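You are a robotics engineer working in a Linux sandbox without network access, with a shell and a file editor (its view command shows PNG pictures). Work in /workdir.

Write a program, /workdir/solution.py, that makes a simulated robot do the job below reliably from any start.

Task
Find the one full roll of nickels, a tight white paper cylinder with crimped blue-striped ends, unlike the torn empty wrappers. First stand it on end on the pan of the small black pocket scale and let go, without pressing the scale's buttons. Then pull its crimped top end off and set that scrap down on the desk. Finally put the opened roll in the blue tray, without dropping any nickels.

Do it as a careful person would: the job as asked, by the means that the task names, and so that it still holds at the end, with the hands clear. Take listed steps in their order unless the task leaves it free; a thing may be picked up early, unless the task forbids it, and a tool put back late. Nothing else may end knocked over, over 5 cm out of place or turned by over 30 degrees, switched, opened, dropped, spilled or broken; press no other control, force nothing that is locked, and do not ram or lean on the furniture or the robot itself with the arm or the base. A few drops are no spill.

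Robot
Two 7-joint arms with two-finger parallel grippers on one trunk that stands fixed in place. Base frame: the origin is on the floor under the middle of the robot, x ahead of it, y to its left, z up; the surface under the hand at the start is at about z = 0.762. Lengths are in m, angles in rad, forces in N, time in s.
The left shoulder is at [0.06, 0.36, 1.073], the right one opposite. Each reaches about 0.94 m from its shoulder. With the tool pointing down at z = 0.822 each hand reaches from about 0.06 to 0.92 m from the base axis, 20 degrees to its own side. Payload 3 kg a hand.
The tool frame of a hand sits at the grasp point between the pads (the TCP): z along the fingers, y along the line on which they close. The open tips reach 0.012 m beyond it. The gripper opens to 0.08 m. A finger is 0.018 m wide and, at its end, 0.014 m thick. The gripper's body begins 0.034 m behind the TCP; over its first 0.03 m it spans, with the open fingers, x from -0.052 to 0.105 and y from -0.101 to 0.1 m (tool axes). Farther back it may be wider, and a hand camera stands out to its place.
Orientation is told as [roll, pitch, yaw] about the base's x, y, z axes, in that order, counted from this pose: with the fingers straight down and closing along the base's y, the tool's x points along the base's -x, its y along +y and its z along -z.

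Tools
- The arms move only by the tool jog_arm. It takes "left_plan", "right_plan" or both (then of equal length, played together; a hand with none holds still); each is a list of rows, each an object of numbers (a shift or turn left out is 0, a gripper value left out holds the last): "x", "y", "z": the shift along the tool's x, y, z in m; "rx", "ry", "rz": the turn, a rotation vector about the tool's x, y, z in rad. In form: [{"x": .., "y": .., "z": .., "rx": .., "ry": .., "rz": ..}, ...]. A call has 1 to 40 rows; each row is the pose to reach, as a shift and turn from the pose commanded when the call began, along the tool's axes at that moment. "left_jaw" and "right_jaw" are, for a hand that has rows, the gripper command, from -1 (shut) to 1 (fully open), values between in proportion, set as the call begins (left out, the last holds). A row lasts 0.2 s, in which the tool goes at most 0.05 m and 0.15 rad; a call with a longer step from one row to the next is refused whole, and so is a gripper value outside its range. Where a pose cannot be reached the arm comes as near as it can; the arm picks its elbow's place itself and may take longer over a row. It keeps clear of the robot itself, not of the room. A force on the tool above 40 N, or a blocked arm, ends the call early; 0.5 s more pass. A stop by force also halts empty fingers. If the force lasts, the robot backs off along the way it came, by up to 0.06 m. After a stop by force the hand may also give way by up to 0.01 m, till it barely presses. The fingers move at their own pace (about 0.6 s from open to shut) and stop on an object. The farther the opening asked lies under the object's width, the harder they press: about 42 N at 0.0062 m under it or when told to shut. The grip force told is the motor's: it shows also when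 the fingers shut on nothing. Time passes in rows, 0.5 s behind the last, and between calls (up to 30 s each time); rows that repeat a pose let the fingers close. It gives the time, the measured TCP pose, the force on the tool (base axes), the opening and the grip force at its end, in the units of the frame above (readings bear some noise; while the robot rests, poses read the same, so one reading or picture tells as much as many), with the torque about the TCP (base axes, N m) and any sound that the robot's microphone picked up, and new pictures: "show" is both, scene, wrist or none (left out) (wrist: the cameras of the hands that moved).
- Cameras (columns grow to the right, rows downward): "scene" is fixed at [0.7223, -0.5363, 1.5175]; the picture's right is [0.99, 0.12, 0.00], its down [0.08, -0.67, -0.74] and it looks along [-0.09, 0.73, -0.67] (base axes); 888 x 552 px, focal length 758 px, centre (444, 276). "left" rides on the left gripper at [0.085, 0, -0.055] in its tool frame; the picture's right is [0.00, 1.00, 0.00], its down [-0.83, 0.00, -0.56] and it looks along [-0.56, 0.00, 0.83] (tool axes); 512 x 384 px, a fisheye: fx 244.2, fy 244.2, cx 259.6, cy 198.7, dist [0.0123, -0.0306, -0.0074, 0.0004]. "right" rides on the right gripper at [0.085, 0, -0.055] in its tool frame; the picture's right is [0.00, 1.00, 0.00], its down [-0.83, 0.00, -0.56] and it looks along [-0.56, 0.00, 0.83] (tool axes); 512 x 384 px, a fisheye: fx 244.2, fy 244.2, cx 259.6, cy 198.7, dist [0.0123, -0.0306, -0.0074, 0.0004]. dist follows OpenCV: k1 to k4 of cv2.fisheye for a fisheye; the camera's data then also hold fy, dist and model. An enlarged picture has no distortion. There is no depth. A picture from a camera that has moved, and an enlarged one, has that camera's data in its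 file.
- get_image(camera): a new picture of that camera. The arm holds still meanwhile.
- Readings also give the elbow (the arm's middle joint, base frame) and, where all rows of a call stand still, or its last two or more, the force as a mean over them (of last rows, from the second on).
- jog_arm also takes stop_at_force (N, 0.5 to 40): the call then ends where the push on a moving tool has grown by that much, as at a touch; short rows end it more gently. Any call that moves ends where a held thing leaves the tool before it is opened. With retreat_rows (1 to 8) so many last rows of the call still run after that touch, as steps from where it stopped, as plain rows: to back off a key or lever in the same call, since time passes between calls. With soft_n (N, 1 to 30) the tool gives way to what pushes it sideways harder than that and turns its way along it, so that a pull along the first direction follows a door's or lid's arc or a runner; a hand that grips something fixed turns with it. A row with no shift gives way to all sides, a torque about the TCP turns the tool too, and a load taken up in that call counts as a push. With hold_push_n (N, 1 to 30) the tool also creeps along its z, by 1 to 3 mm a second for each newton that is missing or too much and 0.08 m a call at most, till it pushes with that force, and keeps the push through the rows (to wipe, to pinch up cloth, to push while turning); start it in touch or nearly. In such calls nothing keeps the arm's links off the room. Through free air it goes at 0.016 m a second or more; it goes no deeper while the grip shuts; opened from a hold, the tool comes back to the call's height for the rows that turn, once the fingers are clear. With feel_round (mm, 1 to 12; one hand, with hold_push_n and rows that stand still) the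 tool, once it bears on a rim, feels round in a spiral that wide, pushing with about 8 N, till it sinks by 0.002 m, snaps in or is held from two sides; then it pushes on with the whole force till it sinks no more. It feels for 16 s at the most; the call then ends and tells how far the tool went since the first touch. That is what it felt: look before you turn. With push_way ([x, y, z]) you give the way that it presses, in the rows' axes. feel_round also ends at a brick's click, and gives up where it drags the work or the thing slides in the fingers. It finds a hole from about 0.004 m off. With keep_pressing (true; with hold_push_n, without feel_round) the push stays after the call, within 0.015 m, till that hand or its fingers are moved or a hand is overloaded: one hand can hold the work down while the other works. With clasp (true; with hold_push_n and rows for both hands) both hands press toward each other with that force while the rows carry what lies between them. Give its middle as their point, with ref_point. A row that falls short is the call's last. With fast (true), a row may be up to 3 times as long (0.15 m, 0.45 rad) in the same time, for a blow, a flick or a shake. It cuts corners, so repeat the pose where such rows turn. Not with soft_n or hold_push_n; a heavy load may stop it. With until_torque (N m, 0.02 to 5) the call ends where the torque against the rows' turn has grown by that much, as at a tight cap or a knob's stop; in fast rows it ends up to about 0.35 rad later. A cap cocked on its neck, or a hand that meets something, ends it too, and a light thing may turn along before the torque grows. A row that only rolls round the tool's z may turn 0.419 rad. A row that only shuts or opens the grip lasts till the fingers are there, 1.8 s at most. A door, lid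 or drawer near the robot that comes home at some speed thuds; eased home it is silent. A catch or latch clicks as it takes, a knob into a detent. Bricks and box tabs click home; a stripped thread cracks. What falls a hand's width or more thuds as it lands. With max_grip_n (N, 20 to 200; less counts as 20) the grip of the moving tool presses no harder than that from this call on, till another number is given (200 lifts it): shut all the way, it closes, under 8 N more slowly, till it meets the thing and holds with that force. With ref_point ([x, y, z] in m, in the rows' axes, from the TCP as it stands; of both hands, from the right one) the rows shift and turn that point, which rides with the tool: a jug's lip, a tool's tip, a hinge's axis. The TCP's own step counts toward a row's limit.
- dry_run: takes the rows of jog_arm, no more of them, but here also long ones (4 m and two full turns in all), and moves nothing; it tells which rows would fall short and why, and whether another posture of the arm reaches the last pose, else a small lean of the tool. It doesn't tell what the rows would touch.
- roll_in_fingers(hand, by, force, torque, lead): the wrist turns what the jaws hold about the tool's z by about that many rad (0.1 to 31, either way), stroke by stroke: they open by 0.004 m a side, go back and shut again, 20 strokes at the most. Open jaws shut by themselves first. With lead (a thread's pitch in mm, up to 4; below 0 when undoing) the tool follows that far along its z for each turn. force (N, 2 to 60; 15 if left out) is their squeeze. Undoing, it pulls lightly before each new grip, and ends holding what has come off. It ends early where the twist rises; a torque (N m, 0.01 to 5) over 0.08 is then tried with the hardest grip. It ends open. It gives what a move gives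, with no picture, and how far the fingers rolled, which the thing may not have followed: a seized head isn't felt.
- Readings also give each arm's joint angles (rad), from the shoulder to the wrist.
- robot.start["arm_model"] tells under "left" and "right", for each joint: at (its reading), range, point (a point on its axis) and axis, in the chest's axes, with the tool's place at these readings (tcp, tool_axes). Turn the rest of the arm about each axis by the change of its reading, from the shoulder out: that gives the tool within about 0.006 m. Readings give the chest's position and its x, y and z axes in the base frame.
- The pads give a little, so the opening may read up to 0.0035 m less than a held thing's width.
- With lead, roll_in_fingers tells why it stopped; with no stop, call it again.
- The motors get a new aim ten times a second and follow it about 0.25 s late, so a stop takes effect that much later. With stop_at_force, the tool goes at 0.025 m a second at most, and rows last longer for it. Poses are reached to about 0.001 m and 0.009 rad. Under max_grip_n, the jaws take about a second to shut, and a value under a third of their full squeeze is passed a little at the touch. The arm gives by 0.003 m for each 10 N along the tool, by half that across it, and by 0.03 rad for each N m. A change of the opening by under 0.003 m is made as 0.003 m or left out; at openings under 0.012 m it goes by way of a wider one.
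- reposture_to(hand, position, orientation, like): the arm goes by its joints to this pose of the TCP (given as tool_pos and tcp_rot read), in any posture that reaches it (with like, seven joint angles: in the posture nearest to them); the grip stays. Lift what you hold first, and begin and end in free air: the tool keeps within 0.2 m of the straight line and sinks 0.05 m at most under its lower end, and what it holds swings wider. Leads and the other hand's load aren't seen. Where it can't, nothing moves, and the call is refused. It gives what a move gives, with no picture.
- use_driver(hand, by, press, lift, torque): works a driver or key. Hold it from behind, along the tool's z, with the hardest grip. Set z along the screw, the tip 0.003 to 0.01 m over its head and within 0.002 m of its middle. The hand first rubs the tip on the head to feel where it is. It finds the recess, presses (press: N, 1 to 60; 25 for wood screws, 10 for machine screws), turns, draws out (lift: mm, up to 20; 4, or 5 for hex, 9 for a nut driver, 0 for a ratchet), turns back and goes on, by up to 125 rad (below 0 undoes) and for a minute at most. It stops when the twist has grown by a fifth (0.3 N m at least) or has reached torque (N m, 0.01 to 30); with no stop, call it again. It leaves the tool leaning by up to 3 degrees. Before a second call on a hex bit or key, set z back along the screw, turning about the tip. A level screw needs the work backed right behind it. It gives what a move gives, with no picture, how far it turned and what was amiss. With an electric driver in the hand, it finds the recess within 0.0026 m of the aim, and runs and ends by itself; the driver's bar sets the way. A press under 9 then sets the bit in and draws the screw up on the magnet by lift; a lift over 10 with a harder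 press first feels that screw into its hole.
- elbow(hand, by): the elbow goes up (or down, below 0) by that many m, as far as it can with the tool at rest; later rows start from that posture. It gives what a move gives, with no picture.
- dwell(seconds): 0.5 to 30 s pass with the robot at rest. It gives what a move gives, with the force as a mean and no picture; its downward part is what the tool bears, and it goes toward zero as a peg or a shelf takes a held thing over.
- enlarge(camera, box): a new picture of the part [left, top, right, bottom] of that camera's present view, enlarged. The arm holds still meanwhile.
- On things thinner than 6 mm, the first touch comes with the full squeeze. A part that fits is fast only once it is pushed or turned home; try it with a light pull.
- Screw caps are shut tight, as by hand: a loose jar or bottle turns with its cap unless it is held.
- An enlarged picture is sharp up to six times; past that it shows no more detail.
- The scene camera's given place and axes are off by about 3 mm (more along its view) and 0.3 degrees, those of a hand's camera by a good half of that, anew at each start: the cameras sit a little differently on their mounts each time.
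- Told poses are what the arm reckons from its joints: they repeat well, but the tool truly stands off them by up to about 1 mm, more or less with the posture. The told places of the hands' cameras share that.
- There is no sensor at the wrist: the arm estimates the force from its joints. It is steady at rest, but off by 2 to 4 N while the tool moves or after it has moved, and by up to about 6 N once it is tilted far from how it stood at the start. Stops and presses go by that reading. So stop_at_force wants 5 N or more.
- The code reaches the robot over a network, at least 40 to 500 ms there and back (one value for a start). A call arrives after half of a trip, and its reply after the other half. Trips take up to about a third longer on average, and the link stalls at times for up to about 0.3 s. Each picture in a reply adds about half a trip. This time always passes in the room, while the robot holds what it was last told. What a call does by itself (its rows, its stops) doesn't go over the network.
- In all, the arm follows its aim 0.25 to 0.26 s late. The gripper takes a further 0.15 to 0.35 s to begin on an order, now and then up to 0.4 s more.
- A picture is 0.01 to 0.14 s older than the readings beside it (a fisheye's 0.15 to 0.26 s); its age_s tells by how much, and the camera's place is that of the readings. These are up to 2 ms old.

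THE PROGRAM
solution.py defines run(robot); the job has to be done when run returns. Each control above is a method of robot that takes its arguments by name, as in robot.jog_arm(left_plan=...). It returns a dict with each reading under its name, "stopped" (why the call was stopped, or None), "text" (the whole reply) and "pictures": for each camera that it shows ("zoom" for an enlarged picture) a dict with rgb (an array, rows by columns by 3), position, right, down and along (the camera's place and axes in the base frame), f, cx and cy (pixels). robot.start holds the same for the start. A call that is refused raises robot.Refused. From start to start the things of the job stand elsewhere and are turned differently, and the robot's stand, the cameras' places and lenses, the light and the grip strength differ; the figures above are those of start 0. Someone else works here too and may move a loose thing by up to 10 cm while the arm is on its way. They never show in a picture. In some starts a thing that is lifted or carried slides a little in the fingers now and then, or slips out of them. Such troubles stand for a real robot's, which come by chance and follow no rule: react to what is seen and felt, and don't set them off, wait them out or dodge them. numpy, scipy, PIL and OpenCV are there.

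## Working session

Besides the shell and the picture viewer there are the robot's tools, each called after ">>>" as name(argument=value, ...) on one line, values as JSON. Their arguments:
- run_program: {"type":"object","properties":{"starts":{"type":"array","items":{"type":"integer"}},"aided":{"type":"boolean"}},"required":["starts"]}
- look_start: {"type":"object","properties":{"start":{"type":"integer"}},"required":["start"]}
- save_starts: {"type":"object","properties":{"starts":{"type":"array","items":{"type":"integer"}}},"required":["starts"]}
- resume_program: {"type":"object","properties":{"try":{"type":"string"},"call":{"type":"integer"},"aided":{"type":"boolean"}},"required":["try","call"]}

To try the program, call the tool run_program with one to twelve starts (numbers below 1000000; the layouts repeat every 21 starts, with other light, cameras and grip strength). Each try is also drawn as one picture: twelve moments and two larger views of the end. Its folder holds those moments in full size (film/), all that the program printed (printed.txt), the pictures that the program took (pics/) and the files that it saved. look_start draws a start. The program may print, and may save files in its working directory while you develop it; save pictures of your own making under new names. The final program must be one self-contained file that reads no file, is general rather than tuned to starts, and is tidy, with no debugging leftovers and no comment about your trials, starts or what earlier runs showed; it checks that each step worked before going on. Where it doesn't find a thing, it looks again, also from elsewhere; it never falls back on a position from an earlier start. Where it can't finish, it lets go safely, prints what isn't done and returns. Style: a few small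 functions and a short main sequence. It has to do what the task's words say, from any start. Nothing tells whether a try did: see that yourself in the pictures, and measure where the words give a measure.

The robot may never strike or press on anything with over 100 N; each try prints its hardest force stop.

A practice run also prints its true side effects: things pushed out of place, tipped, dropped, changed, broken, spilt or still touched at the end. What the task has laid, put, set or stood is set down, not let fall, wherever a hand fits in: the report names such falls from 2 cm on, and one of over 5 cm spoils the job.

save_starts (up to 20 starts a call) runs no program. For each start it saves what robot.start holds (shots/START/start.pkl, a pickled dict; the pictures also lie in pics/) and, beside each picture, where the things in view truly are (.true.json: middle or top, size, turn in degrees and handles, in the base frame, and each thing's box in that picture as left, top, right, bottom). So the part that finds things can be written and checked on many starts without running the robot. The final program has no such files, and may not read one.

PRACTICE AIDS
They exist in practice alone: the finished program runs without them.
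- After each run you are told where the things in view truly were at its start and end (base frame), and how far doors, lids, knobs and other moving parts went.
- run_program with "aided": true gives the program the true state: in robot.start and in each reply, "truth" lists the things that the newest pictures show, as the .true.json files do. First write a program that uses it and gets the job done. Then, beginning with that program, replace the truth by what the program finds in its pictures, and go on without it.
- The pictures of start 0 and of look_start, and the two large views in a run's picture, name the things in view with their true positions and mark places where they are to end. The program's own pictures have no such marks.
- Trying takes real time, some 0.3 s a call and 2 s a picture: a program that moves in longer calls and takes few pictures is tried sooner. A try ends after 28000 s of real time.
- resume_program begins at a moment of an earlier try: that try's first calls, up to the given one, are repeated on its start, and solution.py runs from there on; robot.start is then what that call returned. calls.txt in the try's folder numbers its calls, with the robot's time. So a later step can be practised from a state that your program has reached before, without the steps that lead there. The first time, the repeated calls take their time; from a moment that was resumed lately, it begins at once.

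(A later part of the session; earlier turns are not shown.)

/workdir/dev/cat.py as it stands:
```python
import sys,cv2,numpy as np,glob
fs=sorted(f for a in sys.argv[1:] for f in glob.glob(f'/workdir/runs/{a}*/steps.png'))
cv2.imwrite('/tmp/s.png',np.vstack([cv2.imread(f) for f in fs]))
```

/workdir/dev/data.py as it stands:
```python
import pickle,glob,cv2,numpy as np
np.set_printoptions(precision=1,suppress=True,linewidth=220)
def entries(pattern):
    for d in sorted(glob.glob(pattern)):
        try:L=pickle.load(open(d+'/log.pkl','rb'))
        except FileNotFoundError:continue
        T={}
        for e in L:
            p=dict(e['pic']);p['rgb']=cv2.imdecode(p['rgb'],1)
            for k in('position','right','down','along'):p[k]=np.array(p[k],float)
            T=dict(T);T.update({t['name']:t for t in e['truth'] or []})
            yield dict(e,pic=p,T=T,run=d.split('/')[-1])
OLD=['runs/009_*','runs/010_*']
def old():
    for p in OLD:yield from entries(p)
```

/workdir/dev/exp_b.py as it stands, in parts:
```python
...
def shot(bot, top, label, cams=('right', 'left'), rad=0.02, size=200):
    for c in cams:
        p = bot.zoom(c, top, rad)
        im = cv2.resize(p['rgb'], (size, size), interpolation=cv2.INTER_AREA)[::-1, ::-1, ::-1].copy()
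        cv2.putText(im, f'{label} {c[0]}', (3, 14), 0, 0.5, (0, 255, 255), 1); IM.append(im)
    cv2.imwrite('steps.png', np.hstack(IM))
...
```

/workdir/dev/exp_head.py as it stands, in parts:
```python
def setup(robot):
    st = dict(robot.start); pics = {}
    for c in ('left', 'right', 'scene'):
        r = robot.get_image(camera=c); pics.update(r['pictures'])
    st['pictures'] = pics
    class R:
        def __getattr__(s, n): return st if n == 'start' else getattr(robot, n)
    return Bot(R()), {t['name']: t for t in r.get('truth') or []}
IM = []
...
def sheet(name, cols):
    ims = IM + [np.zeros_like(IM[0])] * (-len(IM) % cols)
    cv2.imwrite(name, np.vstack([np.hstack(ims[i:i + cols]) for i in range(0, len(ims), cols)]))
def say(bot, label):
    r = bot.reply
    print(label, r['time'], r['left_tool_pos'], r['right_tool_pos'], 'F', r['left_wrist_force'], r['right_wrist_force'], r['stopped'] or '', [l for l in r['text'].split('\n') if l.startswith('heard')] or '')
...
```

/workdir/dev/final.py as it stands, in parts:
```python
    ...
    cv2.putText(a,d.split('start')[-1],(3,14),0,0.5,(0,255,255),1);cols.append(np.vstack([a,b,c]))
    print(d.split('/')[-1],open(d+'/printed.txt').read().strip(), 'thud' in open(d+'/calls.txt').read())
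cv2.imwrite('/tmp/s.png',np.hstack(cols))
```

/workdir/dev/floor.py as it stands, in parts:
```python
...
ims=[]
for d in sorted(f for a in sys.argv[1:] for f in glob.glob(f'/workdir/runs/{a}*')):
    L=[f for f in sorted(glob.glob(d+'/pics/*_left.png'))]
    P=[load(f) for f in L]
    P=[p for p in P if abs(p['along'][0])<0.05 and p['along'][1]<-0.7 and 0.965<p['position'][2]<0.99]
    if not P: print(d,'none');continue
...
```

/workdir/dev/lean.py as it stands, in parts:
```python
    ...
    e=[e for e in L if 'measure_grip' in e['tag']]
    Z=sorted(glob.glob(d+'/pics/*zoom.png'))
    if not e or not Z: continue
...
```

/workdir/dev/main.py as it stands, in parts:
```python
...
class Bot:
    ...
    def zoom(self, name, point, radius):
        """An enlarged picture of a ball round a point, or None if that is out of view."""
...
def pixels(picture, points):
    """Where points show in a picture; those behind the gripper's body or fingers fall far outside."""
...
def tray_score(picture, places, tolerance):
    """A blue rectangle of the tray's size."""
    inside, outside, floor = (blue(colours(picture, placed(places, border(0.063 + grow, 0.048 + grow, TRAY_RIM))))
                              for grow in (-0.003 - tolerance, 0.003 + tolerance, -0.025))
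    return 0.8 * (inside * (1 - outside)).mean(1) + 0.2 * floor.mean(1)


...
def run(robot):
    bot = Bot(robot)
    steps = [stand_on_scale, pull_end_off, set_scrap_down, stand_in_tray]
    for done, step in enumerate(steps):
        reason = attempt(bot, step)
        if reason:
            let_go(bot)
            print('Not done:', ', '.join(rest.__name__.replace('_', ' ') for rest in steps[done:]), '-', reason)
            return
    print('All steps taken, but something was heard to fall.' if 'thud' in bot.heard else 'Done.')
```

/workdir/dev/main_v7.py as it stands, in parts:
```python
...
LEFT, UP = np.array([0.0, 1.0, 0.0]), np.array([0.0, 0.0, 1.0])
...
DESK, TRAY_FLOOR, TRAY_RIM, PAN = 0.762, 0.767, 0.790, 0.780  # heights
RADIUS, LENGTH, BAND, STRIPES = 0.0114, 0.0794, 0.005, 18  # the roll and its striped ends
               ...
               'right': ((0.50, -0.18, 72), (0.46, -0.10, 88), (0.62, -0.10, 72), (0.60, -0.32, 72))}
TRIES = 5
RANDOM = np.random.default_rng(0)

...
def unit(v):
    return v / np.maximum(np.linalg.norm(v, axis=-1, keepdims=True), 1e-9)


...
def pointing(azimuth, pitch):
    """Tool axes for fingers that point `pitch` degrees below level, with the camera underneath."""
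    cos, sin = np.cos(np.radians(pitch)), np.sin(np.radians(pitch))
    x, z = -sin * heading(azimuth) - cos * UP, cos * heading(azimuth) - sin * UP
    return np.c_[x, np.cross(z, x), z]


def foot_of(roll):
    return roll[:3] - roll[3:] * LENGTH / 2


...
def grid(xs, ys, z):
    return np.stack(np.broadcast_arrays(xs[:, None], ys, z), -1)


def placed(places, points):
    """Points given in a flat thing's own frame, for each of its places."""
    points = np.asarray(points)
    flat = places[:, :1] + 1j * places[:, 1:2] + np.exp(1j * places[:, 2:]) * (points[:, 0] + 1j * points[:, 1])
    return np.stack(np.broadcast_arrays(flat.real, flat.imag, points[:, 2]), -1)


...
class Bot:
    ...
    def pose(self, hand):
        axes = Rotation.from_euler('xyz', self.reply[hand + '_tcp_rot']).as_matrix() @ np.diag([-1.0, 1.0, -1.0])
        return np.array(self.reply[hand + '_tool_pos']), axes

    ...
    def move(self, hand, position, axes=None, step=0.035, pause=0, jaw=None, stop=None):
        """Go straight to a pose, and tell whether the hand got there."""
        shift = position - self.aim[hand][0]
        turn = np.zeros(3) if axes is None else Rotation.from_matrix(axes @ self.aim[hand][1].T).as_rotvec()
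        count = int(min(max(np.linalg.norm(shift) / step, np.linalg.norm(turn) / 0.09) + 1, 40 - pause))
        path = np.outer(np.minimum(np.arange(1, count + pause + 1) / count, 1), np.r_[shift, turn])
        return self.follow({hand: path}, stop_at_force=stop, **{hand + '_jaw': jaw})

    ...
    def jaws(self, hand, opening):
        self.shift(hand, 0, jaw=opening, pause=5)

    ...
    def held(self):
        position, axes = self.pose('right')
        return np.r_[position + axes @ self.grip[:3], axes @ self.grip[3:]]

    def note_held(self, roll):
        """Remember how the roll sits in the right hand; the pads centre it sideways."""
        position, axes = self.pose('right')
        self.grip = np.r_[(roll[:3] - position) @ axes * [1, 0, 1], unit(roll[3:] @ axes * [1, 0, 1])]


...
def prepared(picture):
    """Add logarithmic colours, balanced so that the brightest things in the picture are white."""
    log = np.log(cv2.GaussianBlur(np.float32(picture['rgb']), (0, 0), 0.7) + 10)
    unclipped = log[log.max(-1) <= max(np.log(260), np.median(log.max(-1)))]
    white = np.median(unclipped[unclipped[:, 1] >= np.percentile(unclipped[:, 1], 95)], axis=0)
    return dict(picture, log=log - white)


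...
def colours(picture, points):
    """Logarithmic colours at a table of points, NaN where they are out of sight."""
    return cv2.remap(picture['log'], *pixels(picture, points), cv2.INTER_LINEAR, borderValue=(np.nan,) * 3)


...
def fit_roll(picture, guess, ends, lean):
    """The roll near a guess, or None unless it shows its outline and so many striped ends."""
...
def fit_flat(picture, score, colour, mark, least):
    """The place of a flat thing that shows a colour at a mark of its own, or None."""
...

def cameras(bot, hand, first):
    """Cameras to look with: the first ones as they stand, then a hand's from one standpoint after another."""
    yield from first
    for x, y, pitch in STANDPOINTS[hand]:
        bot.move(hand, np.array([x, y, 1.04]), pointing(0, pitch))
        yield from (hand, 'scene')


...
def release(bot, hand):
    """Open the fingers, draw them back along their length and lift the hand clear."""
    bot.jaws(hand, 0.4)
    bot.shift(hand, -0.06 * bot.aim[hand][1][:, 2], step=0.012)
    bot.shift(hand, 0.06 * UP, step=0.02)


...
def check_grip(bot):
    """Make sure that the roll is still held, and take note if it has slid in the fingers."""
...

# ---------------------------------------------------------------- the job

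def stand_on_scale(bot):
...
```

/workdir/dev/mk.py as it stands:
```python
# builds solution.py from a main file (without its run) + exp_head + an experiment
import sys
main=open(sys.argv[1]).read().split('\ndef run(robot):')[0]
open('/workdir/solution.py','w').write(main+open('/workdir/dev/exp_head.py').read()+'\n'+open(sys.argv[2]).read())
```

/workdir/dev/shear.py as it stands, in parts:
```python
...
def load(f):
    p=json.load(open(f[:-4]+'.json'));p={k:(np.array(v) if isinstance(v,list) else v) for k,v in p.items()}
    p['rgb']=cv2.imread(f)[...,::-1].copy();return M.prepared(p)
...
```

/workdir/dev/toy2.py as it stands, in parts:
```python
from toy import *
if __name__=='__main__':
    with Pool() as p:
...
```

>>> resume_program(try="064_start52151", call=59, aided=true)

```text
start 52151: the program ran to its end; ended at 121 s after 22 calls; force stops 0; side effects: roll is still touched; rollcoin was dropped, not set down; rollcoin was dropped, not set down; rollcoin was dropped, not set down; picture: runs/067_start52151/film.png
truly, at the start (base frame, m): nickel roll middle [0.873, -0.007, 0.803], turned -90.0 degrees; scale pan top [0.75, 0.22, 0.78], turned -90.0 degrees; coin tray middle [0.561, -0.055, 0.776], turned -91.0 degrees; nickel middle [0.648, -0.201, 0.763], turned -90.0 degrees; nickel middle [0.65, -0.26, 0.763], turned -80.0 degrees; nickel middle [0.651, -0.137, 0.763], turned -10.0 degrees; nickel middle [0.649, -0.113, 0.763], turned -5.0 degrees; nickel middle [0.648, -0.086, 0.763], turned -12.0 degrees; nickel middle [0.65, -0.327, 0.763], turned -100.0 degrees; nickel middle [0.646, -0.06, 0.763], turned -20.0 degrees; nickel middle [0.649, -0.35, 0.763], turned -75.0 degrees; small loupe lens middle [0.713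, -0.278, 0.771], turned to -0.0 degrees (shut 0.0, open -170.0); nickel middle [0.644, -0.036, 0.763], turned -15.0 degrees; folding loupe middle [0.72, -0.269, 0.771], turned -90.0 degrees; nickel middle [0.649, -0.373, 0.763], turned -85.0 degrees; large loupe lens middle [0.734, -0.237, 0.771], turned to -145.0 degrees (shut 0.0, open -170.0)
truly, at the end (base frame, m): nickel roll middle [0.557, -0.061, 0.874], turned -26.0 degrees; scale pan top [0.75, 0.22, 0.78], turned -90.0 degrees; coin tray middle [0.561, -0.055, 0.776], turned -91.0 degrees; nickel middle [0.646, -0.06, 0.763], turned -20.0 degrees; nickel middle [0.644, -0.036, 0.763], turned -15.0 degrees; nickel middle [0.648, -0.086, 0.763], turned -12.0 degrees; nickel middle [0.649, -0.113, 0.763], turned -5.0 degrees; nickel middle [0.651, -0.137, 0.763], turned -10.0 degrees; nickel middle [0.648, -0.201, 0.763], turned -90.0 degrees; nickel middle [0.65, -0.26, 0.763], turned -80.0 degrees; crimped wrapper end middle [0.5, 0.206, 0.767], turned -28.0 degrees; large loupe lens middle [0.734, -0.237, 0.771], turned to -145.0 degrees (shut 0.0, open -170.0); scale tare button middle [0.678, 0.192, 0.775], slid to -0.0 (shut 0.0, open 0.002); folding loupe middle [0.72, -0.269, 0.771], turned -90.0 degrees; nickel middle [0.65, -0.327, 0.763], turned -100.0 degrees; scale power button middle [0.678, 0.248, 0.775], slid to -0.0 (shut 0.0, open 0.002)
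truly, parts that move: small loupe lens turns from 0 (shut) to -170 (open) degrees: -0 at the start, -0 to -0 on the way, -0 at the end; large loupe lens turns from 0 (shut) to -170 (open) degrees: -145 at the start, -145 to -145 on the way, -145 at the end; scale power button slides from 0 (shut) to 2 (open) mm: -0 at the start, -0 to -0 on the way, -0 at the end; focus ring turns from 0 (shut) to 180 (open) degrees: 0 at the start, 0 to 0 on the way, 0 at the end; scale tare button slides from 0 (shut) to 2 (open) mm: -0 at the start, -0 to -0 on the way, -0 at the end; coin case lid turns from 0 (shut) to 105 (open) degrees: -0 at the start, -0 to -0 on the way, -0 at the end; microscope power button slides from 0 (shut) to 2 (open) mm: -0 at the start, -0 to -0 on the way, -0 at the end; scale pan slides from 0 (shut) to 3 (open) mm: 0 at the start, 0 to 3.1 on the way, 0 at the end
[ 5.56675432e-01 -6.10004042e-02  8.74000843e-01  2.59759460e-03
  3.23521489e-06  9.99996626e-01] [ 0.00516464 -0.          0.00703997 -0.76044881  0.         -0.64939788]
True
near 98.0 [0.5563, 0.0396, 0.9415] [0.5567, -0.0633, 0.8826] F [-0.6, -0.1, -3.9] [-0.3, 1.1, -1.1]  
True
True
round 103.0 [0.5563, -0.0575, 0.9118] [0.5566, -0.0634, 0.8826] F [-0.9, 0.3, -2.9] [-0.5, 0.9, -1.3]  
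shut 105.7 [0.5562, -0.0574, 0.9118] [0.5567, -0.0631, 0.8825] F [-1.6, 0.3, -3.7] [-0.4, 1.4, -0.9]  ['heard: thud, thud']
0.024 0.3
True
pushed 115.7 [0.5561, -0.0367, 0.912] [0.5567, -0.0631, 0.8826] F [-1.0, -0.1, -2.6] [-0.2, 1.9, -0.6]
```

```bash
cd /workdir && cp dev/main_v7.py solution.py && python3 dev/cat.py 066 067
```

```text
(no output)
```

View /tmp/s.png

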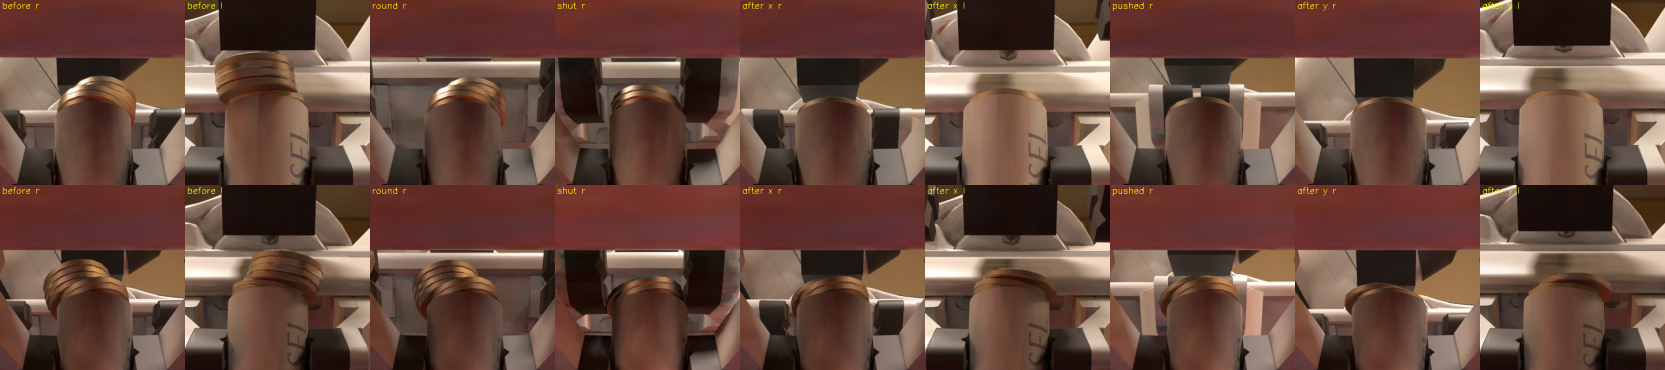

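```bash
cd /workdir && cat > dev/exp_sq2.py <<'E'
def run(robot):
    bot, T = setup(robot)
    bot.note_held(np.r_[T['nickel roll']['centre'], UP]); bot.ends = 1
    roll = bot.held(); foot = foot_of(roll); top = foot + 0.072 * UP
    axes = pointing(-90, 15); X = np.array([1.0, 0, 0])
    at = foot + 0.0765 * UP
    bot.move('left', at + 0.10 * LEFT + 0.03 * UP, axes, jaw=-1)
    bot.move('left', at + 0.045 * LEFT, step=0.015)
    shot(bot, top, 'before', cams=('right',))
    bot.move('left', at + (0.012 + RADIUS + 0.001) * LEFT, step=0.001, pause=2); say(bot, 'pushed y')
    shot(bot, top, 'y', cams=('right',))
    bot.move('left', at + 0.045 * LEFT, step=0.004)
    bot.jaws('left', 0.056 / 0.04 - 1)
    shot(bot, top, 'after y')
    bot.move('left', at + 0.003 * LEFT, step=0.005); say(bot, 'round')
    reach = bot.reply['left_finger_gap'] / 2 - RADIUS - 0.001
    for s in (1, -1):
        bot.move('left', at + 0.003 * LEFT + s * reach * X, step=0.001, pause=2); say(bot, f'pushed {s}')
        shot(bot, top, f'x {s}', cams=('right',))
        bot.move('left', at + 0.003 * LEFT, step=0.004)
    bot.move('left', at + 0.045 * LEFT, step=0.008)
    shot(bot, top, 'end')
    print(bot.heard)
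    IM[:] = [cv2.resize(i, (200, 200), interpolation=cv2.INTER_AREA) for i in IM]
    sheet('steps.png', 8)
E
python3 dev/mk.py dev/main_v7.py dev/exp_sq2.py
```

```text
(no output)
```

>>> resume_program(try="065_start697953", call=59, aided=true)

```text
start 697953: the program ran to its end; ended at 131 s after 22 calls; force stops 0; side effects: roll is still touched; picture: runs/068_start697953/film.png
truly, at the start (base frame, m): nickel roll middle [0.873, -0.057, 0.803], turned -90.0 degrees; scale pan top [0.75, 0.17, 0.78], turned -90.0 degrees; coin tray middle [0.557, -0.195, 0.776], turned -73.0 degrees; nickel middle [0.65, -0.31, 0.763], turned -80.0 degrees; nickel middle [0.65, -0.377, 0.763], turned -100.0 degrees; nickel middle [0.648, -0.251, 0.763], turned -90.0 degrees; nickel middle [0.649, -0.4, 0.763], turned -75.0 degrees; small loupe lens middle [0.713, -0.328, 0.771], turned to -0.0 degrees (shut 0.0, open -170.0); folding loupe middle [0.72, -0.319, 0.771], turned -90.0 degrees; nickel middle [0.649, -0.423, 0.763], turned -85.0 degrees; large loupe lens middle [0.734, -0.287, 0.771], turned to -145.0 degrees (shut 0.0, open -170.0); nickel middle [0.651, -0.187, 0.763], turned -10.0 degrees; nickel middle [0.653, -0.478, 0.763], turned -90.0 degrees; nickel middle [0.649, -0.163, 0.763], turned -5.0 degrees; nickel middle [0.653, -0.501, 0.763], turned -110.0 degrees; nickel middle [0.648, -0.136, 0.763], turned -12.0 degrees
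truly, at the end (base frame, m): nickel roll middle [0.553, -0.197, 0.875], turned -22.0 degrees; scale pan top [0.75, 0.17, 0.78], turned -90.0 degrees; coin tray middle [0.557, -0.195, 0.776], turned -73.0 degrees; nickel middle [0.651, -0.187, 0.763], turned -10.0 degrees; nickel middle [0.649, -0.163, 0.763], turned -5.0 degrees; nickel middle [0.648, -0.251, 0.763], turned -90.0 degrees; nickel middle [0.648, -0.136, 0.763], turned -12.0 degrees; nickel middle [0.646, -0.11, 0.763], turned -20.0 degrees; nickel middle [0.644, -0.086, 0.763], turned -15.0 degrees; nickel middle [0.65, -0.31, 0.763], turned -80.0 degrees; large loupe lens middle [0.734, -0.287, 0.771], turned to -145.0 degrees (shut 0.0, open -170.0); torn coin wrapper middle [0.87, -0.309, 0.791], turned -90.0 degrees; scale tare button middle [0.678, 0.142, 0.775], slid to -0.0 (shut 0.0, open 0.002); torn coin wrapper middle [0.892, -0.192, 0.772], turned -90.0 degrees; torn coin wrapper middle [0.913, -0.193, 0.797], turned -84.0 degrees; crimped wrapper end middle [0.499, 0.205, 0.767], turned -22.0 degrees
truly, parts that move: small loupe lens turns from 0 (shut) to -170 (open) degrees: -0 at the start, -0 to -0 on the way, -0 at the end; large loupe lens turns from 0 (shut) to -170 (open) degrees: -145 at the start, -145 to -145 on the way, -145 at the end; scale power button slides from 0 (shut) to 2 (open) mm: -0 at the start, -0 to -0 on the way, -0 at the end; scale tare button slides from 0 (shut) to 2 (open) mm: -0 at the start, -0 to -0 on the way, -0 at the end; microscope power button slides from 0 (shut) to 2 (open) mm: -0 at the start, -0 to -0 on the way, -0 at the end
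pushed y 107.6 [0.5524, -0.172, 0.9125] [0.5534, -0.2015, 0.8821] F [-0.6, 2.4, 0.0] [0.3, -0.3, -1.9]  
round 115.9 [0.5519, -0.1938, 0.9126] [0.5534, -0.2015, 0.8823] F [0.9, 1.5, -0.2] [0.2, -0.8, -2.1]  
pushed 1 120.3 [0.5676, -0.1939, 0.9129] [0.5533, -0.2015, 0.8823] F [-0.7, 1.1, 0.8] [0.0, -0.9, -2.1]  
pushed -1 126.6 [0.5367, -0.1944, 0.9124] [0.5533, -0.2014, 0.8824] F [0.5, -0.5, -1.2] [-0.1, -0.7, -2.2]
```

>>> resume_program(try="064_start52151", call=59, aided=true)

```text
start 52151: the program ran to its end; ended at 129 s after 22 calls; force stops 0; side effects: roll is still touched; picture: runs/069_start52151/film.png
truly, at the start (base frame, m): nickel roll middle [0.873, -0.007, 0.803], turned -90.0 degrees; scale pan top [0.75, 0.22, 0.78], turned -90.0 degrees; coin tray middle [0.561, -0.055, 0.776], turned -91.0 degrees; nickel middle [0.648, -0.201, 0.763], turned -90.0 degrees; nickel middle [0.65, -0.26, 0.763], turned -80.0 degrees; nickel middle [0.651, -0.137, 0.763], turned -10.0 degrees; nickel middle [0.649, -0.113, 0.763], turned -5.0 degrees; nickel middle [0.648, -0.086, 0.763], turned -12.0 degrees; nickel middle [0.65, -0.327, 0.763], turned -100.0 degrees; nickel middle [0.646, -0.06, 0.763], turned -20.0 degrees; nickel middle [0.649, -0.35, 0.763], turned -75.0 degrees; small loupe lens middle [0.713, -0.278, 0.771], turned to -0.0 degrees (shut 0.0, open -170.0); nickel middle [0.644, -0.036, 0.763], turned -15.0 degrees; folding loupe middle [0.72, -0.269, 0.771], turned -90.0 degrees; nickel middle [0.649, -0.373, 0.763], turned -85.0 degrees; large loupe lens middle [0.734, -0.237, 0.771], turned to -145.0 degrees (shut 0.0, open -170.0)
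truly, at the end (base frame, m): nickel roll middle [0.557, -0.061, 0.874], turned -26.0 degrees; scale pan top [0.75, 0.22, 0.78], turned -90.0 degrees; coin tray middle [0.561, -0.055, 0.776], turned -91.0 degrees; nickel middle [0.646, -0.06, 0.763], turned -20.0 degrees; nickel middle [0.644, -0.036, 0.763], turned -15.0 degrees; nickel middle [0.648, -0.086, 0.763], turned -12.0 degrees; nickel middle [0.649, -0.113, 0.763], turned -5.0 degrees; nickel middle [0.651, -0.137, 0.763], turned -10.0 degrees; nickel middle [0.648, -0.201, 0.763], turned -90.0 degrees; nickel middle [0.65, -0.26, 0.763], turned -80.0 degrees; crimped wrapper end middle [0.5, 0.206, 0.767], turned -28.0 degrees; large loupe lens middle [0.734, -0.237, 0.771], turned to -145.0 degrees (shut 0.0, open -170.0); scale tare button middle [0.678, 0.192, 0.775], slid to -0.0 (shut 0.0, open 0.002); folding loupe middle [0.72, -0.269, 0.771], turned -90.0 degrees; nickel middle [0.65, -0.327, 0.763], turned -100.0 degrees; scale power button middle [0.678, 0.248, 0.775], slid to -0.0 (shut 0.0, open 0.002)
truly, parts that move: small loupe lens turns from 0 (shut) to -170 (open) degrees: -0 at the start, -0 to -0 on the way, -0 at the end; large loupe lens turns from 0 (shut) to -170 (open) degrees: -145 at the start, -145 to -145 on the way, -145 at the end; scale power button slides from 0 (shut) to 2 (open) mm: -0 at the start, -0 to -0 on the way, -0 at the end; scale tare button slides from 0 (shut) to 2 (open) mm: -0 at the start, -0 to -0 on the way, -0 at the end; scale pan slides from 0 (shut) to 3 (open) mm: 0 at the start, 0 to 0 on the way, 0 at the end
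pushed y 105.5 [0.556, -0.0361, 0.9112] [0.5567, -0.0633, 0.8826] F [-1.5, -1.4, -3.8] [-0.1, 1.1, -1.1]  
round 113.7 [0.5563, -0.0578, 0.9118] [0.5568, -0.0636, 0.8824] F [-1.4, 1.6, -3.2] [0.3, -0.1, -2.4]  
pushed 1 118.1 [0.5716, -0.0577, 0.9117] [0.5567, -0.0633, 0.8826] F [-1.2, -1.0, -3.2] [0.0, 0.1, -1.6]  
pushed -1 124.3 [0.5405, -0.058, 0.9118] [0.5567, -0.0637, 0.8826] F [1.1, 1.2, -3.4] [-1.1, 0.2, -1.6]
```

```bash
cd /workdir && cp dev/main_v7.py solution.py && python3 dev/cat.py 068 069
```

```text
(no output)
```

View /tmp/s.png

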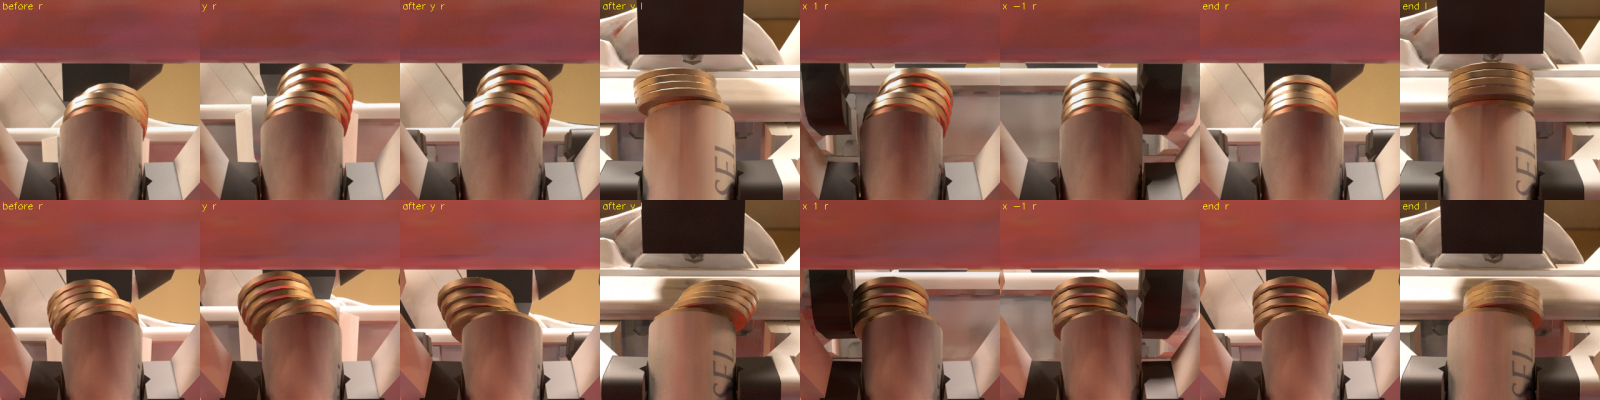

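```bash
cd /workdir && python3 - <<'E'
import glob,cv2,numpy as np,json
ims=[]
for d in sorted(glob.glob('runs/0[2-5]*')):
    if not open(d+'/printed.txt').read().strip().startswith(('Done','All steps','Not done')): continue
    if int(d[5:8])<29: continue
    Z=sorted(glob.glob(d+'/pics/*zoom.png'))
    pick=[z for z in Z if abs(json.load(open(z[:-4]+'.json'))['along'][1]-0.99)<0.02]
    if not pick: continue
    im=cv2.imread(pick[-1])[::-1,::-1];h,w=im.shape[:2]
    im=cv2.resize(im[int(.22*h):int(.55*h),int(.33*w):int(.67*w)],(110,88),interpolation=cv2.INTER_AREA).copy()
    cv2.putText(im,d[5:8]+' '+d.split('start')[-1],(1,85),0,0.38,(0,255,255),1);ims.append(im)
print(len(ims));n=14
ims+=[np.zeros_like(ims[0])]*(-len(ims)%n)
cv2.imwrite('/tmp/s.png',np.vstack([np.hstack(ims[i:i+n]) for i in range(0,len(ims),n)]))
E
```

```text
43
```

View /tmp/s.png

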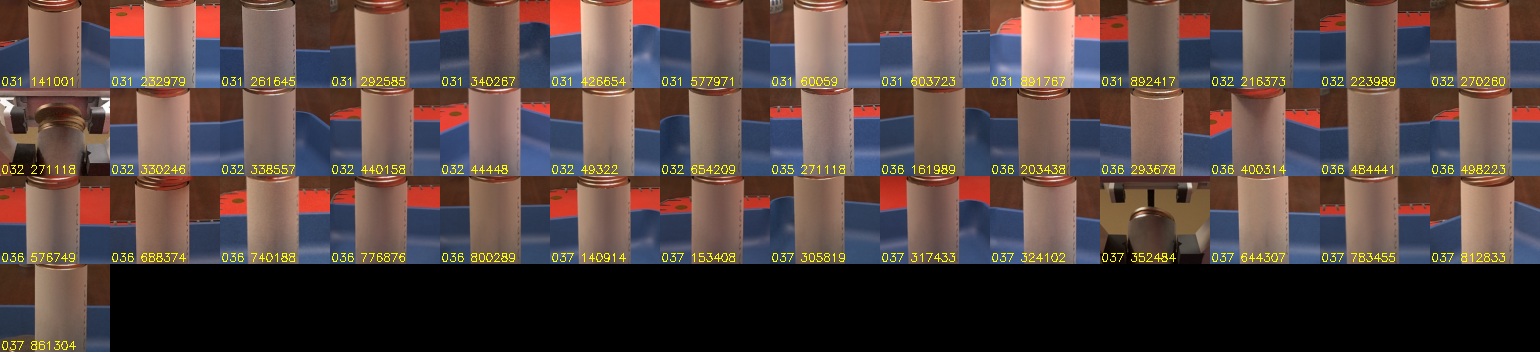

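```bash
cd /workdir && python3 - <<'E'
import glob,cv2,numpy as np,json
ims=[]
for d in sorted(glob.glob('runs/03[1267]*')):
    Z=sorted(glob.glob(d+'/pics/*zoom.png'))
    pick=[z for z in Z if abs(json.load(open(z[:-4]+'.json'))['along'][1]-0.99)<0.02 and json.load(open(z[:-4]+'.json'))['position'][2]<0.835]
    if not pick: continue
    im=cv2.imread(pick[-1])[::-1,::-1];h,w=im.shape[:2]
    im=cv2.resize(im[int(.22*h):int(.55*h),int(.33*w):int(.67*w)],(110,88),interpolation=cv2.INTER_AREA).copy()
    cv2.putText(im,d[5:8]+' '+d.split('start')[-1],(1,85),0,0.38,(0,255,255),1);ims.append(im)
print(len(ims));n=14
ims+=[np.zeros_like(ims[0])]*(-len(ims)%n)
cv2.imwrite('/tmp/s.png',np.vstack([np.hstack(ims[i:i+n]) for i in range(0,len(ims),n)]))
E
```

```text
41
```

View /tmp/s.png

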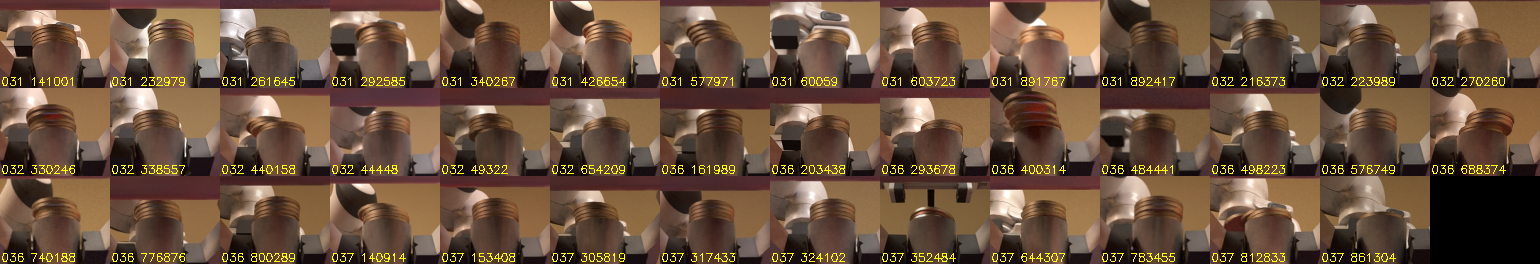

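```bash
cd /workdir && python3 - <<'E'
s=open('dev/main_v7.py').read()

s=s.replace('''def cameras(bot, hand, first):''','''def littered(picture, tray, roll):
    """Whether something of a coin's size lies on the tray's floor, where the roll does not hide it."""
    floor = grid(np.arange(-0.052, 0.053, 0.004), np.arange(-0.036, 0.037, 0.004), TRAY_FLOOR).reshape(-1, 3)
    points, sight = placed(tray[None], floor), unit((roll[:3] - picture['position']) * [1, 1, 0])
    behind, beside = (points - roll[:3]) @ sight, (points - roll[:3]) @ np.cross(UP, sight)
    seen = colours(picture, points)
    return np.sum((seen[..., 2] < seen[..., 0]) & ((behind < -0.016) | (np.abs(beside) > 0.02))) > 6


def cameras(bot, hand, first):''')

s=s.replace('''# ---------------------------------------------------------------- the job
''','''def square_coins(bot):
    """Creep up to the bared coins with the left finger tips from three sides, to push back any that jut out."""
    def creep(ahead, left, step, jaw=None):
        return bot.move('left', top + [ahead, left, 0], step=step, jaw=jaw, stop=9)

    check_grip(bot)
    roll = bot.held()
    top = roll[:3] + 0.037 * roll[3:]
    top[2] = max(top[2], bot.pose('right')[0][2] + 0.028)
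    bot.move('left', top + 0.10 * LEFT + 0.03 * UP, pointing(-90, 15), jaw=-1)
    all(creep(*stretch) for stretch in SWEEP)
    release(bot, 'left')


# ---------------------------------------------------------------- the job
''')
s=s.replace('''TRIES = 5
''','''SWEEP = ((0, 0.042, 0.005), (0, 0.027, 0.001), (0, 0.045, 0.004), (0, 0.045, 0.001, 0.4), (0, 0.003, 0.005),
         (0.0146, 0.003, 0.001), (-0.0146, 0.003, 0.001), (0, 0.003, 0.004))
TRIES = 5
''')
open('dev/main_v8.py','w').write(s)
E
cat > dev/litter.py <<'E'
import sys,glob,json,cv2,numpy as np,importlib.util
sp=importlib.util.spec_from_file_location('m','/workdir/dev/main_v8.py');m=importlib.util.module_from_spec(sp);sp.loader.exec_module(m)
def load(f):
    j=json.load(open(f[:-4]+'.json'));p={k:(np.array(v) if isinstance(v,list) else v) for k,v in j.items()}
    p['rgb']=cv2.imread(f)[...,::-1];return m.prepared(p)
def count(picture,tray,roll):
    floor=m.grid(np.arange(-0.052,0.053,0.004),np.arange(-0.036,0.037,0.004),m.TRAY_FLOOR).reshape(-1,3)
    points,sight=m.placed(tray[None],floor),m.unit((roll[:3]-picture['position'])*[1,1,0])
    behind,beside=(points-roll[:3])@sight,(points-roll[:3])@np.cross(m.UP,sight)
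    seen=m.colours(picture,points)
    return int(np.sum((seen[...,2]<seen[...,0])&((behind<-0.016)|(np.abs(beside)>0.02))))
out=[]
for d in sorted(f for a in sys.argv[1:] for f in glob.glob(f'/workdir/runs/{a}*')):
    L=sorted(glob.glob(d+'/pics/*left.png'))[-1];Z=sorted(glob.glob(d+'/pics/*zoom.png'))[-1]
    l,z=load(L),load(Z)
    tray=m.fit_flat(l,m.tray_score,m.blue,(0,0),0.62)
    roll=None if tray is None else m.fit_roll(z,np.r_[tray[0],tray[1]+0.004,m.TRAY_FLOOR+m.LENGTH/2,m.UP],1,0.07)
    out.append(f"{d.split('/')[-1].replace('start','')}:"+('-' if roll is None else f'{count(l,tray,roll)}/{count(z,tray,roll)}'))
print(' '.join(out))
E
python3 dev/litter.py 031 032 036 037 063 064 065
```

```text
031_141001:44/0 031_232979:81/0 031_261645:76/0 031_292585:69/19 031_340267:57/0 031_426654:48/0 031_577971:75/0 031_60059:79/0 031_603723:66/27 031_891767:57/0 031_892417:149/0 032_216373:47/0 032_223989:57/0 032_270260:30/0 032_271118:- 032_330246:39/0 032_338557:64/0 032_440158:63/0 032_44448:13/9 032_49322:68/41 032_654209:57/0 036_161989:38/0 036_203438:34/0 036_293678:71/27 036_400314:47/0 036_484441:81/3 036_498223:59/0 036_576749:81/0 036_688374:79/0 036_740188:72/27 036_776876:57/0 036_800289:38/0 037_140914:57/0 037_153408:57/0 037_305819:57/6 037_317433:51/0 037_324102:79/20 037_352484:85/0 037_644307:62/11 037_783455:57/0 037_812833:75/22 037_861304:56/6 063_352484:84/57 064_27561:68/0 064_299884:57/0 064_39927:78/0 064_452845:67/54 064_500482:51/0 064_52151:61/0 064_592746:50/0 064_593194:31/0 064_597306:74/0 064_624587:75/10 064_873476:57/0 064_925985:33/0 065_112163:56/0 065_138558:56/0 065_212910:44/0 065_354727:52/0 065_476950:57/0 065_508304:72/0 065_616113:87/54 065_637699:72/23 065_652571:57/0 065_697953:84/0 065_834268:75/0 065_855176:61/37
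```

```bash
cd /workdir && cat > dev/litter2.py <<'E'
import sys,glob,json,cv2,numpy as np,importlib.util
sp=importlib.util.spec_from_file_location('m','/workdir/dev/main_v8.py');m=importlib.util.module_from_spec(sp);sp.loader.exec_module(m)
def load(f):
    j=json.load(open(f[:-4]+'.json'));p={k:(np.array(v) if isinstance(v,list) else v) for k,v in j.items()}
    p['rgb']=cv2.imread(f)[...,::-1];return m.prepared(p)
cols=[]
for d in sys.argv[1:]:
    d='/workdir/runs/'+d
    L=sorted(glob.glob(d+'/pics/*left.png'))[-1];Z=sorted(glob.glob(d+'/pics/*zoom.png'))[-1]
    l,z=load(L),load(Z)
    tray=m.fit_flat(l,m.tray_score,m.blue,(0,0),0.62)
    g=m.grid(np.arange(-0.065,0.065,0.0006),np.arange(-0.05,0.05,0.0006),m.TRAY_FLOOR)
    P=m.placed(tray[None],g.reshape(-1,3)).reshape(g.shape)
    col=[]
    for p in (l,z):
        im=cv2.remap(np.ascontiguousarray(p['rgb'][...,::-1]),*m.pixels(p,P),cv2.INTER_LINEAR)
        s=m.colours(p,P);mask=np.uint8(s[...,2]<s[...,0])*255
        col.append(np.hstack([im,cv2.cvtColor(mask,cv2.COLOR_GRAY2BGR)]))
    cols.append(np.vstack(col))
cv2.imwrite('/tmp/s.png',np.hstack(cols))
E
python3 dev/litter2.py 065_start697953 065_start616113 064_start452845 031_start892417 037_start812833
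```

```text
Traceback (most recent call last):
  File "/workdir/dev/litter2.py", line 13, in <module>
    P=m.placed(tray[None],g.reshape(-1,3)).reshape(g.shape)
               ~~~~^^^^^^
TypeError: 'NoneType' object is not subscriptable
```

View /tmp/s.png

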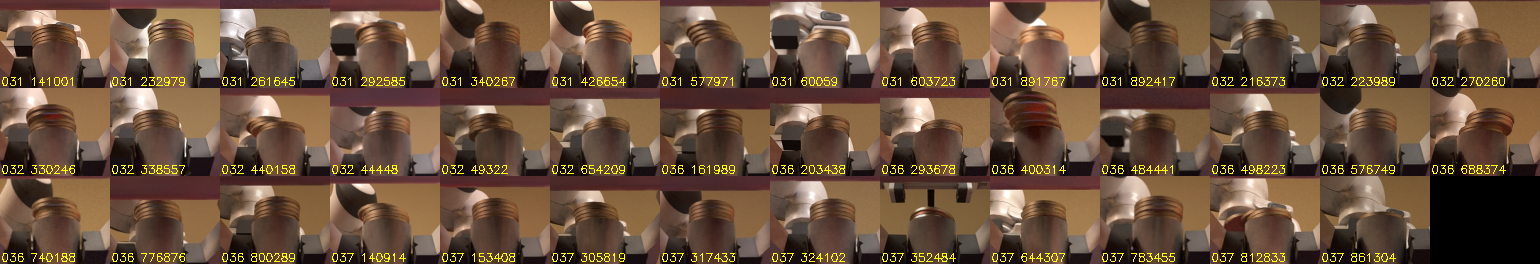

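```bash
cd /workdir && cat runs/065_start697953/pics/089_left.json; echo; cat runs/065_start697953/pics/000_left.json; echo; grep -n "dist\|model" dev/data.py dev/floor.py | head
```

```text
{"position": [0.5578, 0.0447, 0.9753], "right": [1.0, -0.0052, 0.0055], "down": [-0.0072, -0.4336, 0.901], "along": [-0.0022, -0.9011, -0.4336], "f": 244.2, "cx": 259.6, "cy": 198.7, "fy": 244.2, "dist": [0.0123, -0.0306, -0.0074, 0.0004], "model": "fisheye", "age_s": 0.235}
{"position": [0.4214, 0.1797, 1.1168], "right": [0.0003, 1.0, -0.0034], "down": [0.8265, 0.0016, 0.563], "along": [0.563, -0.003, -0.8265], "f": 244.2, "cx": 259.6, "cy": 198.7, "fy": 244.2, "dist": [0.0123, -0.0306, -0.0074, 0.0004], "model": "fisheye", "age_s": 0.242}
```

```bash
cd /workdir && sed -i 's/    g=m.grid/    if tray is None: print("no tray",d,L); continue\n    print(d[-18:],tray.round(3),m.tray_score(l,tray[None],0.0006).round(2))\n    g=m.grid/' dev/litter2.py && python3 dev/litter2.py 065_start697953 065_start616113 064_start452845 031_start892417 037_start812833 065_start855176
```

```text
no tray /workdir/runs/065_start697953 /workdir/runs/065_start697953/pics/089_left.png
ns/065_start616113 [ 0.55  -0.067  3.232] [0.93]
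ns/064_start452845 [ 0.541 -0.167  0.061] [0.93]
no tray /workdir/runs/031_start892417 /workdir/runs/031_start892417/pics/088_left.png
ns/037_start812833 [ 0.543 -0.006 -2.414] [0.87]
ns/065_start855176 [ 0.547 -0.049 -0.255] [0.93]
```

View /tmp/s.png

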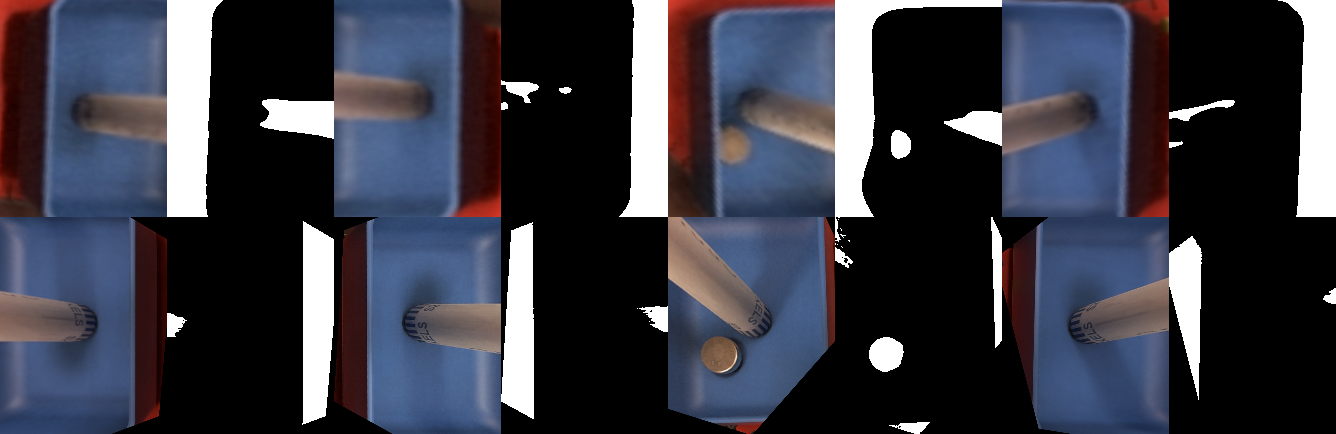

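```bash
cd /workdir && cat > dev/litter.py <<'E'
import sys,glob,json,cv2,numpy as np,importlib.util
sp=importlib.util.spec_from_file_location('m','/workdir/dev/main_v8.py');m=importlib.util.module_from_spec(sp);sp.loader.exec_module(m)
def load(f):
    j=json.load(open(f[:-4]+'.json'));p={k:(np.array(v) if isinstance(v,list) else v) for k,v in j.items()}
    p['rgb']=cv2.imread(f)[...,::-1];return m.prepared(p)
def count(picture,tray,roll):
    eye=picture['position']
    opening=m.placed(tray[None],m.grid(np.arange(-0.052,0.053,0.004),np.arange(-0.036,0.037,0.004),m.TRAY_RIM).reshape(-1,3))
    floor=eye+(opening-eye)*(eye[2]-m.TRAY_FLOOR)/(eye[2]-m.TRAY_RIM)
    sight=m.unit((roll[:3]-eye)*[1,1,0])
    behind,beside=(floor-roll[:3])@sight,(floor-roll[:3])@np.cross(m.UP,sight)
    seen=m.colours(picture,floor)
    return int(np.sum((seen[...,2]-seen[...,0]<0.2)&((behind<-0.016)|(np.abs(beside)>0.02))))
if __name__=='__main__':
  out=[];miss=[]
  for d in sorted(f for a in sys.argv[1:] for f in glob.glob(f'/workdir/runs/{a}*')):
    L=sorted(glob.glob(d+'/pics/*left.png'))[-1];Z=sorted(glob.glob(d+'/pics/*zoom.png'))[-1]
    l,z=load(L),load(Z)
    fits=[m.fit_flat(l,m.tray_score,m.blue,(0,0),0.0) for _ in range(4)]
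    sc=[float(m.tray_score(l,f[None],0.0006)[0]) for f in fits];tray=fits[int(np.argmax(sc))]
    n=d.split('/')[-1].replace('start','')
    if min(sc)<0.7: miss.append((n,np.round(sc,2).tolist()))
    roll=m.fit_roll(z,np.r_[tray[0],tray[1]+0.004,m.TRAY_FLOOR+m.LENGTH/2,m.UP],1,0.07)
    out.append((n,None if roll is None else (count(l,tray,roll),count(z,tray,roll))))
  print(len(out),'tries; non-zero:',[o for o in out if o[1]!=(0,0)]);print('weak tray fits',miss)
E
python3 dev/litter.py 031 032 036 037 063 064 065
```

```text
67 tries; non-zero: [('031_141001', (1, 0)), ('031_261645', (0, 18)), ('031_426654', (0, 14)), ('031_891767', (0, 18)), ('031_892417', (1, 0)), ('032_216373', (0, 9)), ('032_270260', (0, 22)), ('032_271118', None), ('032_330246', (0, 5)), ('032_338557', (0, 7)), ('032_440158', (0, 1)), ('032_654209', (0, 11)), ('036_161989', (0, 10)), ('036_203438', (0, 11)), ('036_576749', (0, 17)), ('036_776876', (0, 7)), ('036_800289', (0, 6)), ('037_153408', (0, 3)), ('037_317433', (0, 2)), ('037_324102', (3, 0)), ('037_352484', (0, 8)), ('037_783455', (0, 13)), ('037_812833', (11, 14)), ('037_861304', (12, 49)), ('063_352484', (22, 41)), ('064_299884', (1, 14)), ('064_39927', (0, 28)), ('064_592746', (0, 6)), ('064_593194', (2, 0)), ('064_597306', (0, 12)), ('064_873476', (0, 3)), ('064_925985', (0, 3)), ('065_112163', (0, 11)), ('065_138558', (8, 11)), ('065_476950', (0, 4)), ('065_697953', (23, 10)), ('065_834268', (0, 19))]
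weak tray fits [('031_891767', [0.9, 0.53, 0.9, 0.9]), ('031_892417', [0.73, 0.73, 0.73, 0.48]), ('036_776876', [0.91, 0.53, 0.91, 0.91]), ('037_140914', [0.87, 0.9, 0.9, 0.56]), ('037_153408', [0.56, 0.56, 0.9, 0.9]), ('064_873476', [0.9, 0.9, 0.9, 0.53]), ('065_112163', [0.9, 0.53, 0.9, 0.53]), ('065_855176', [0.93, 0.56, 0.93, 0.74])]
```

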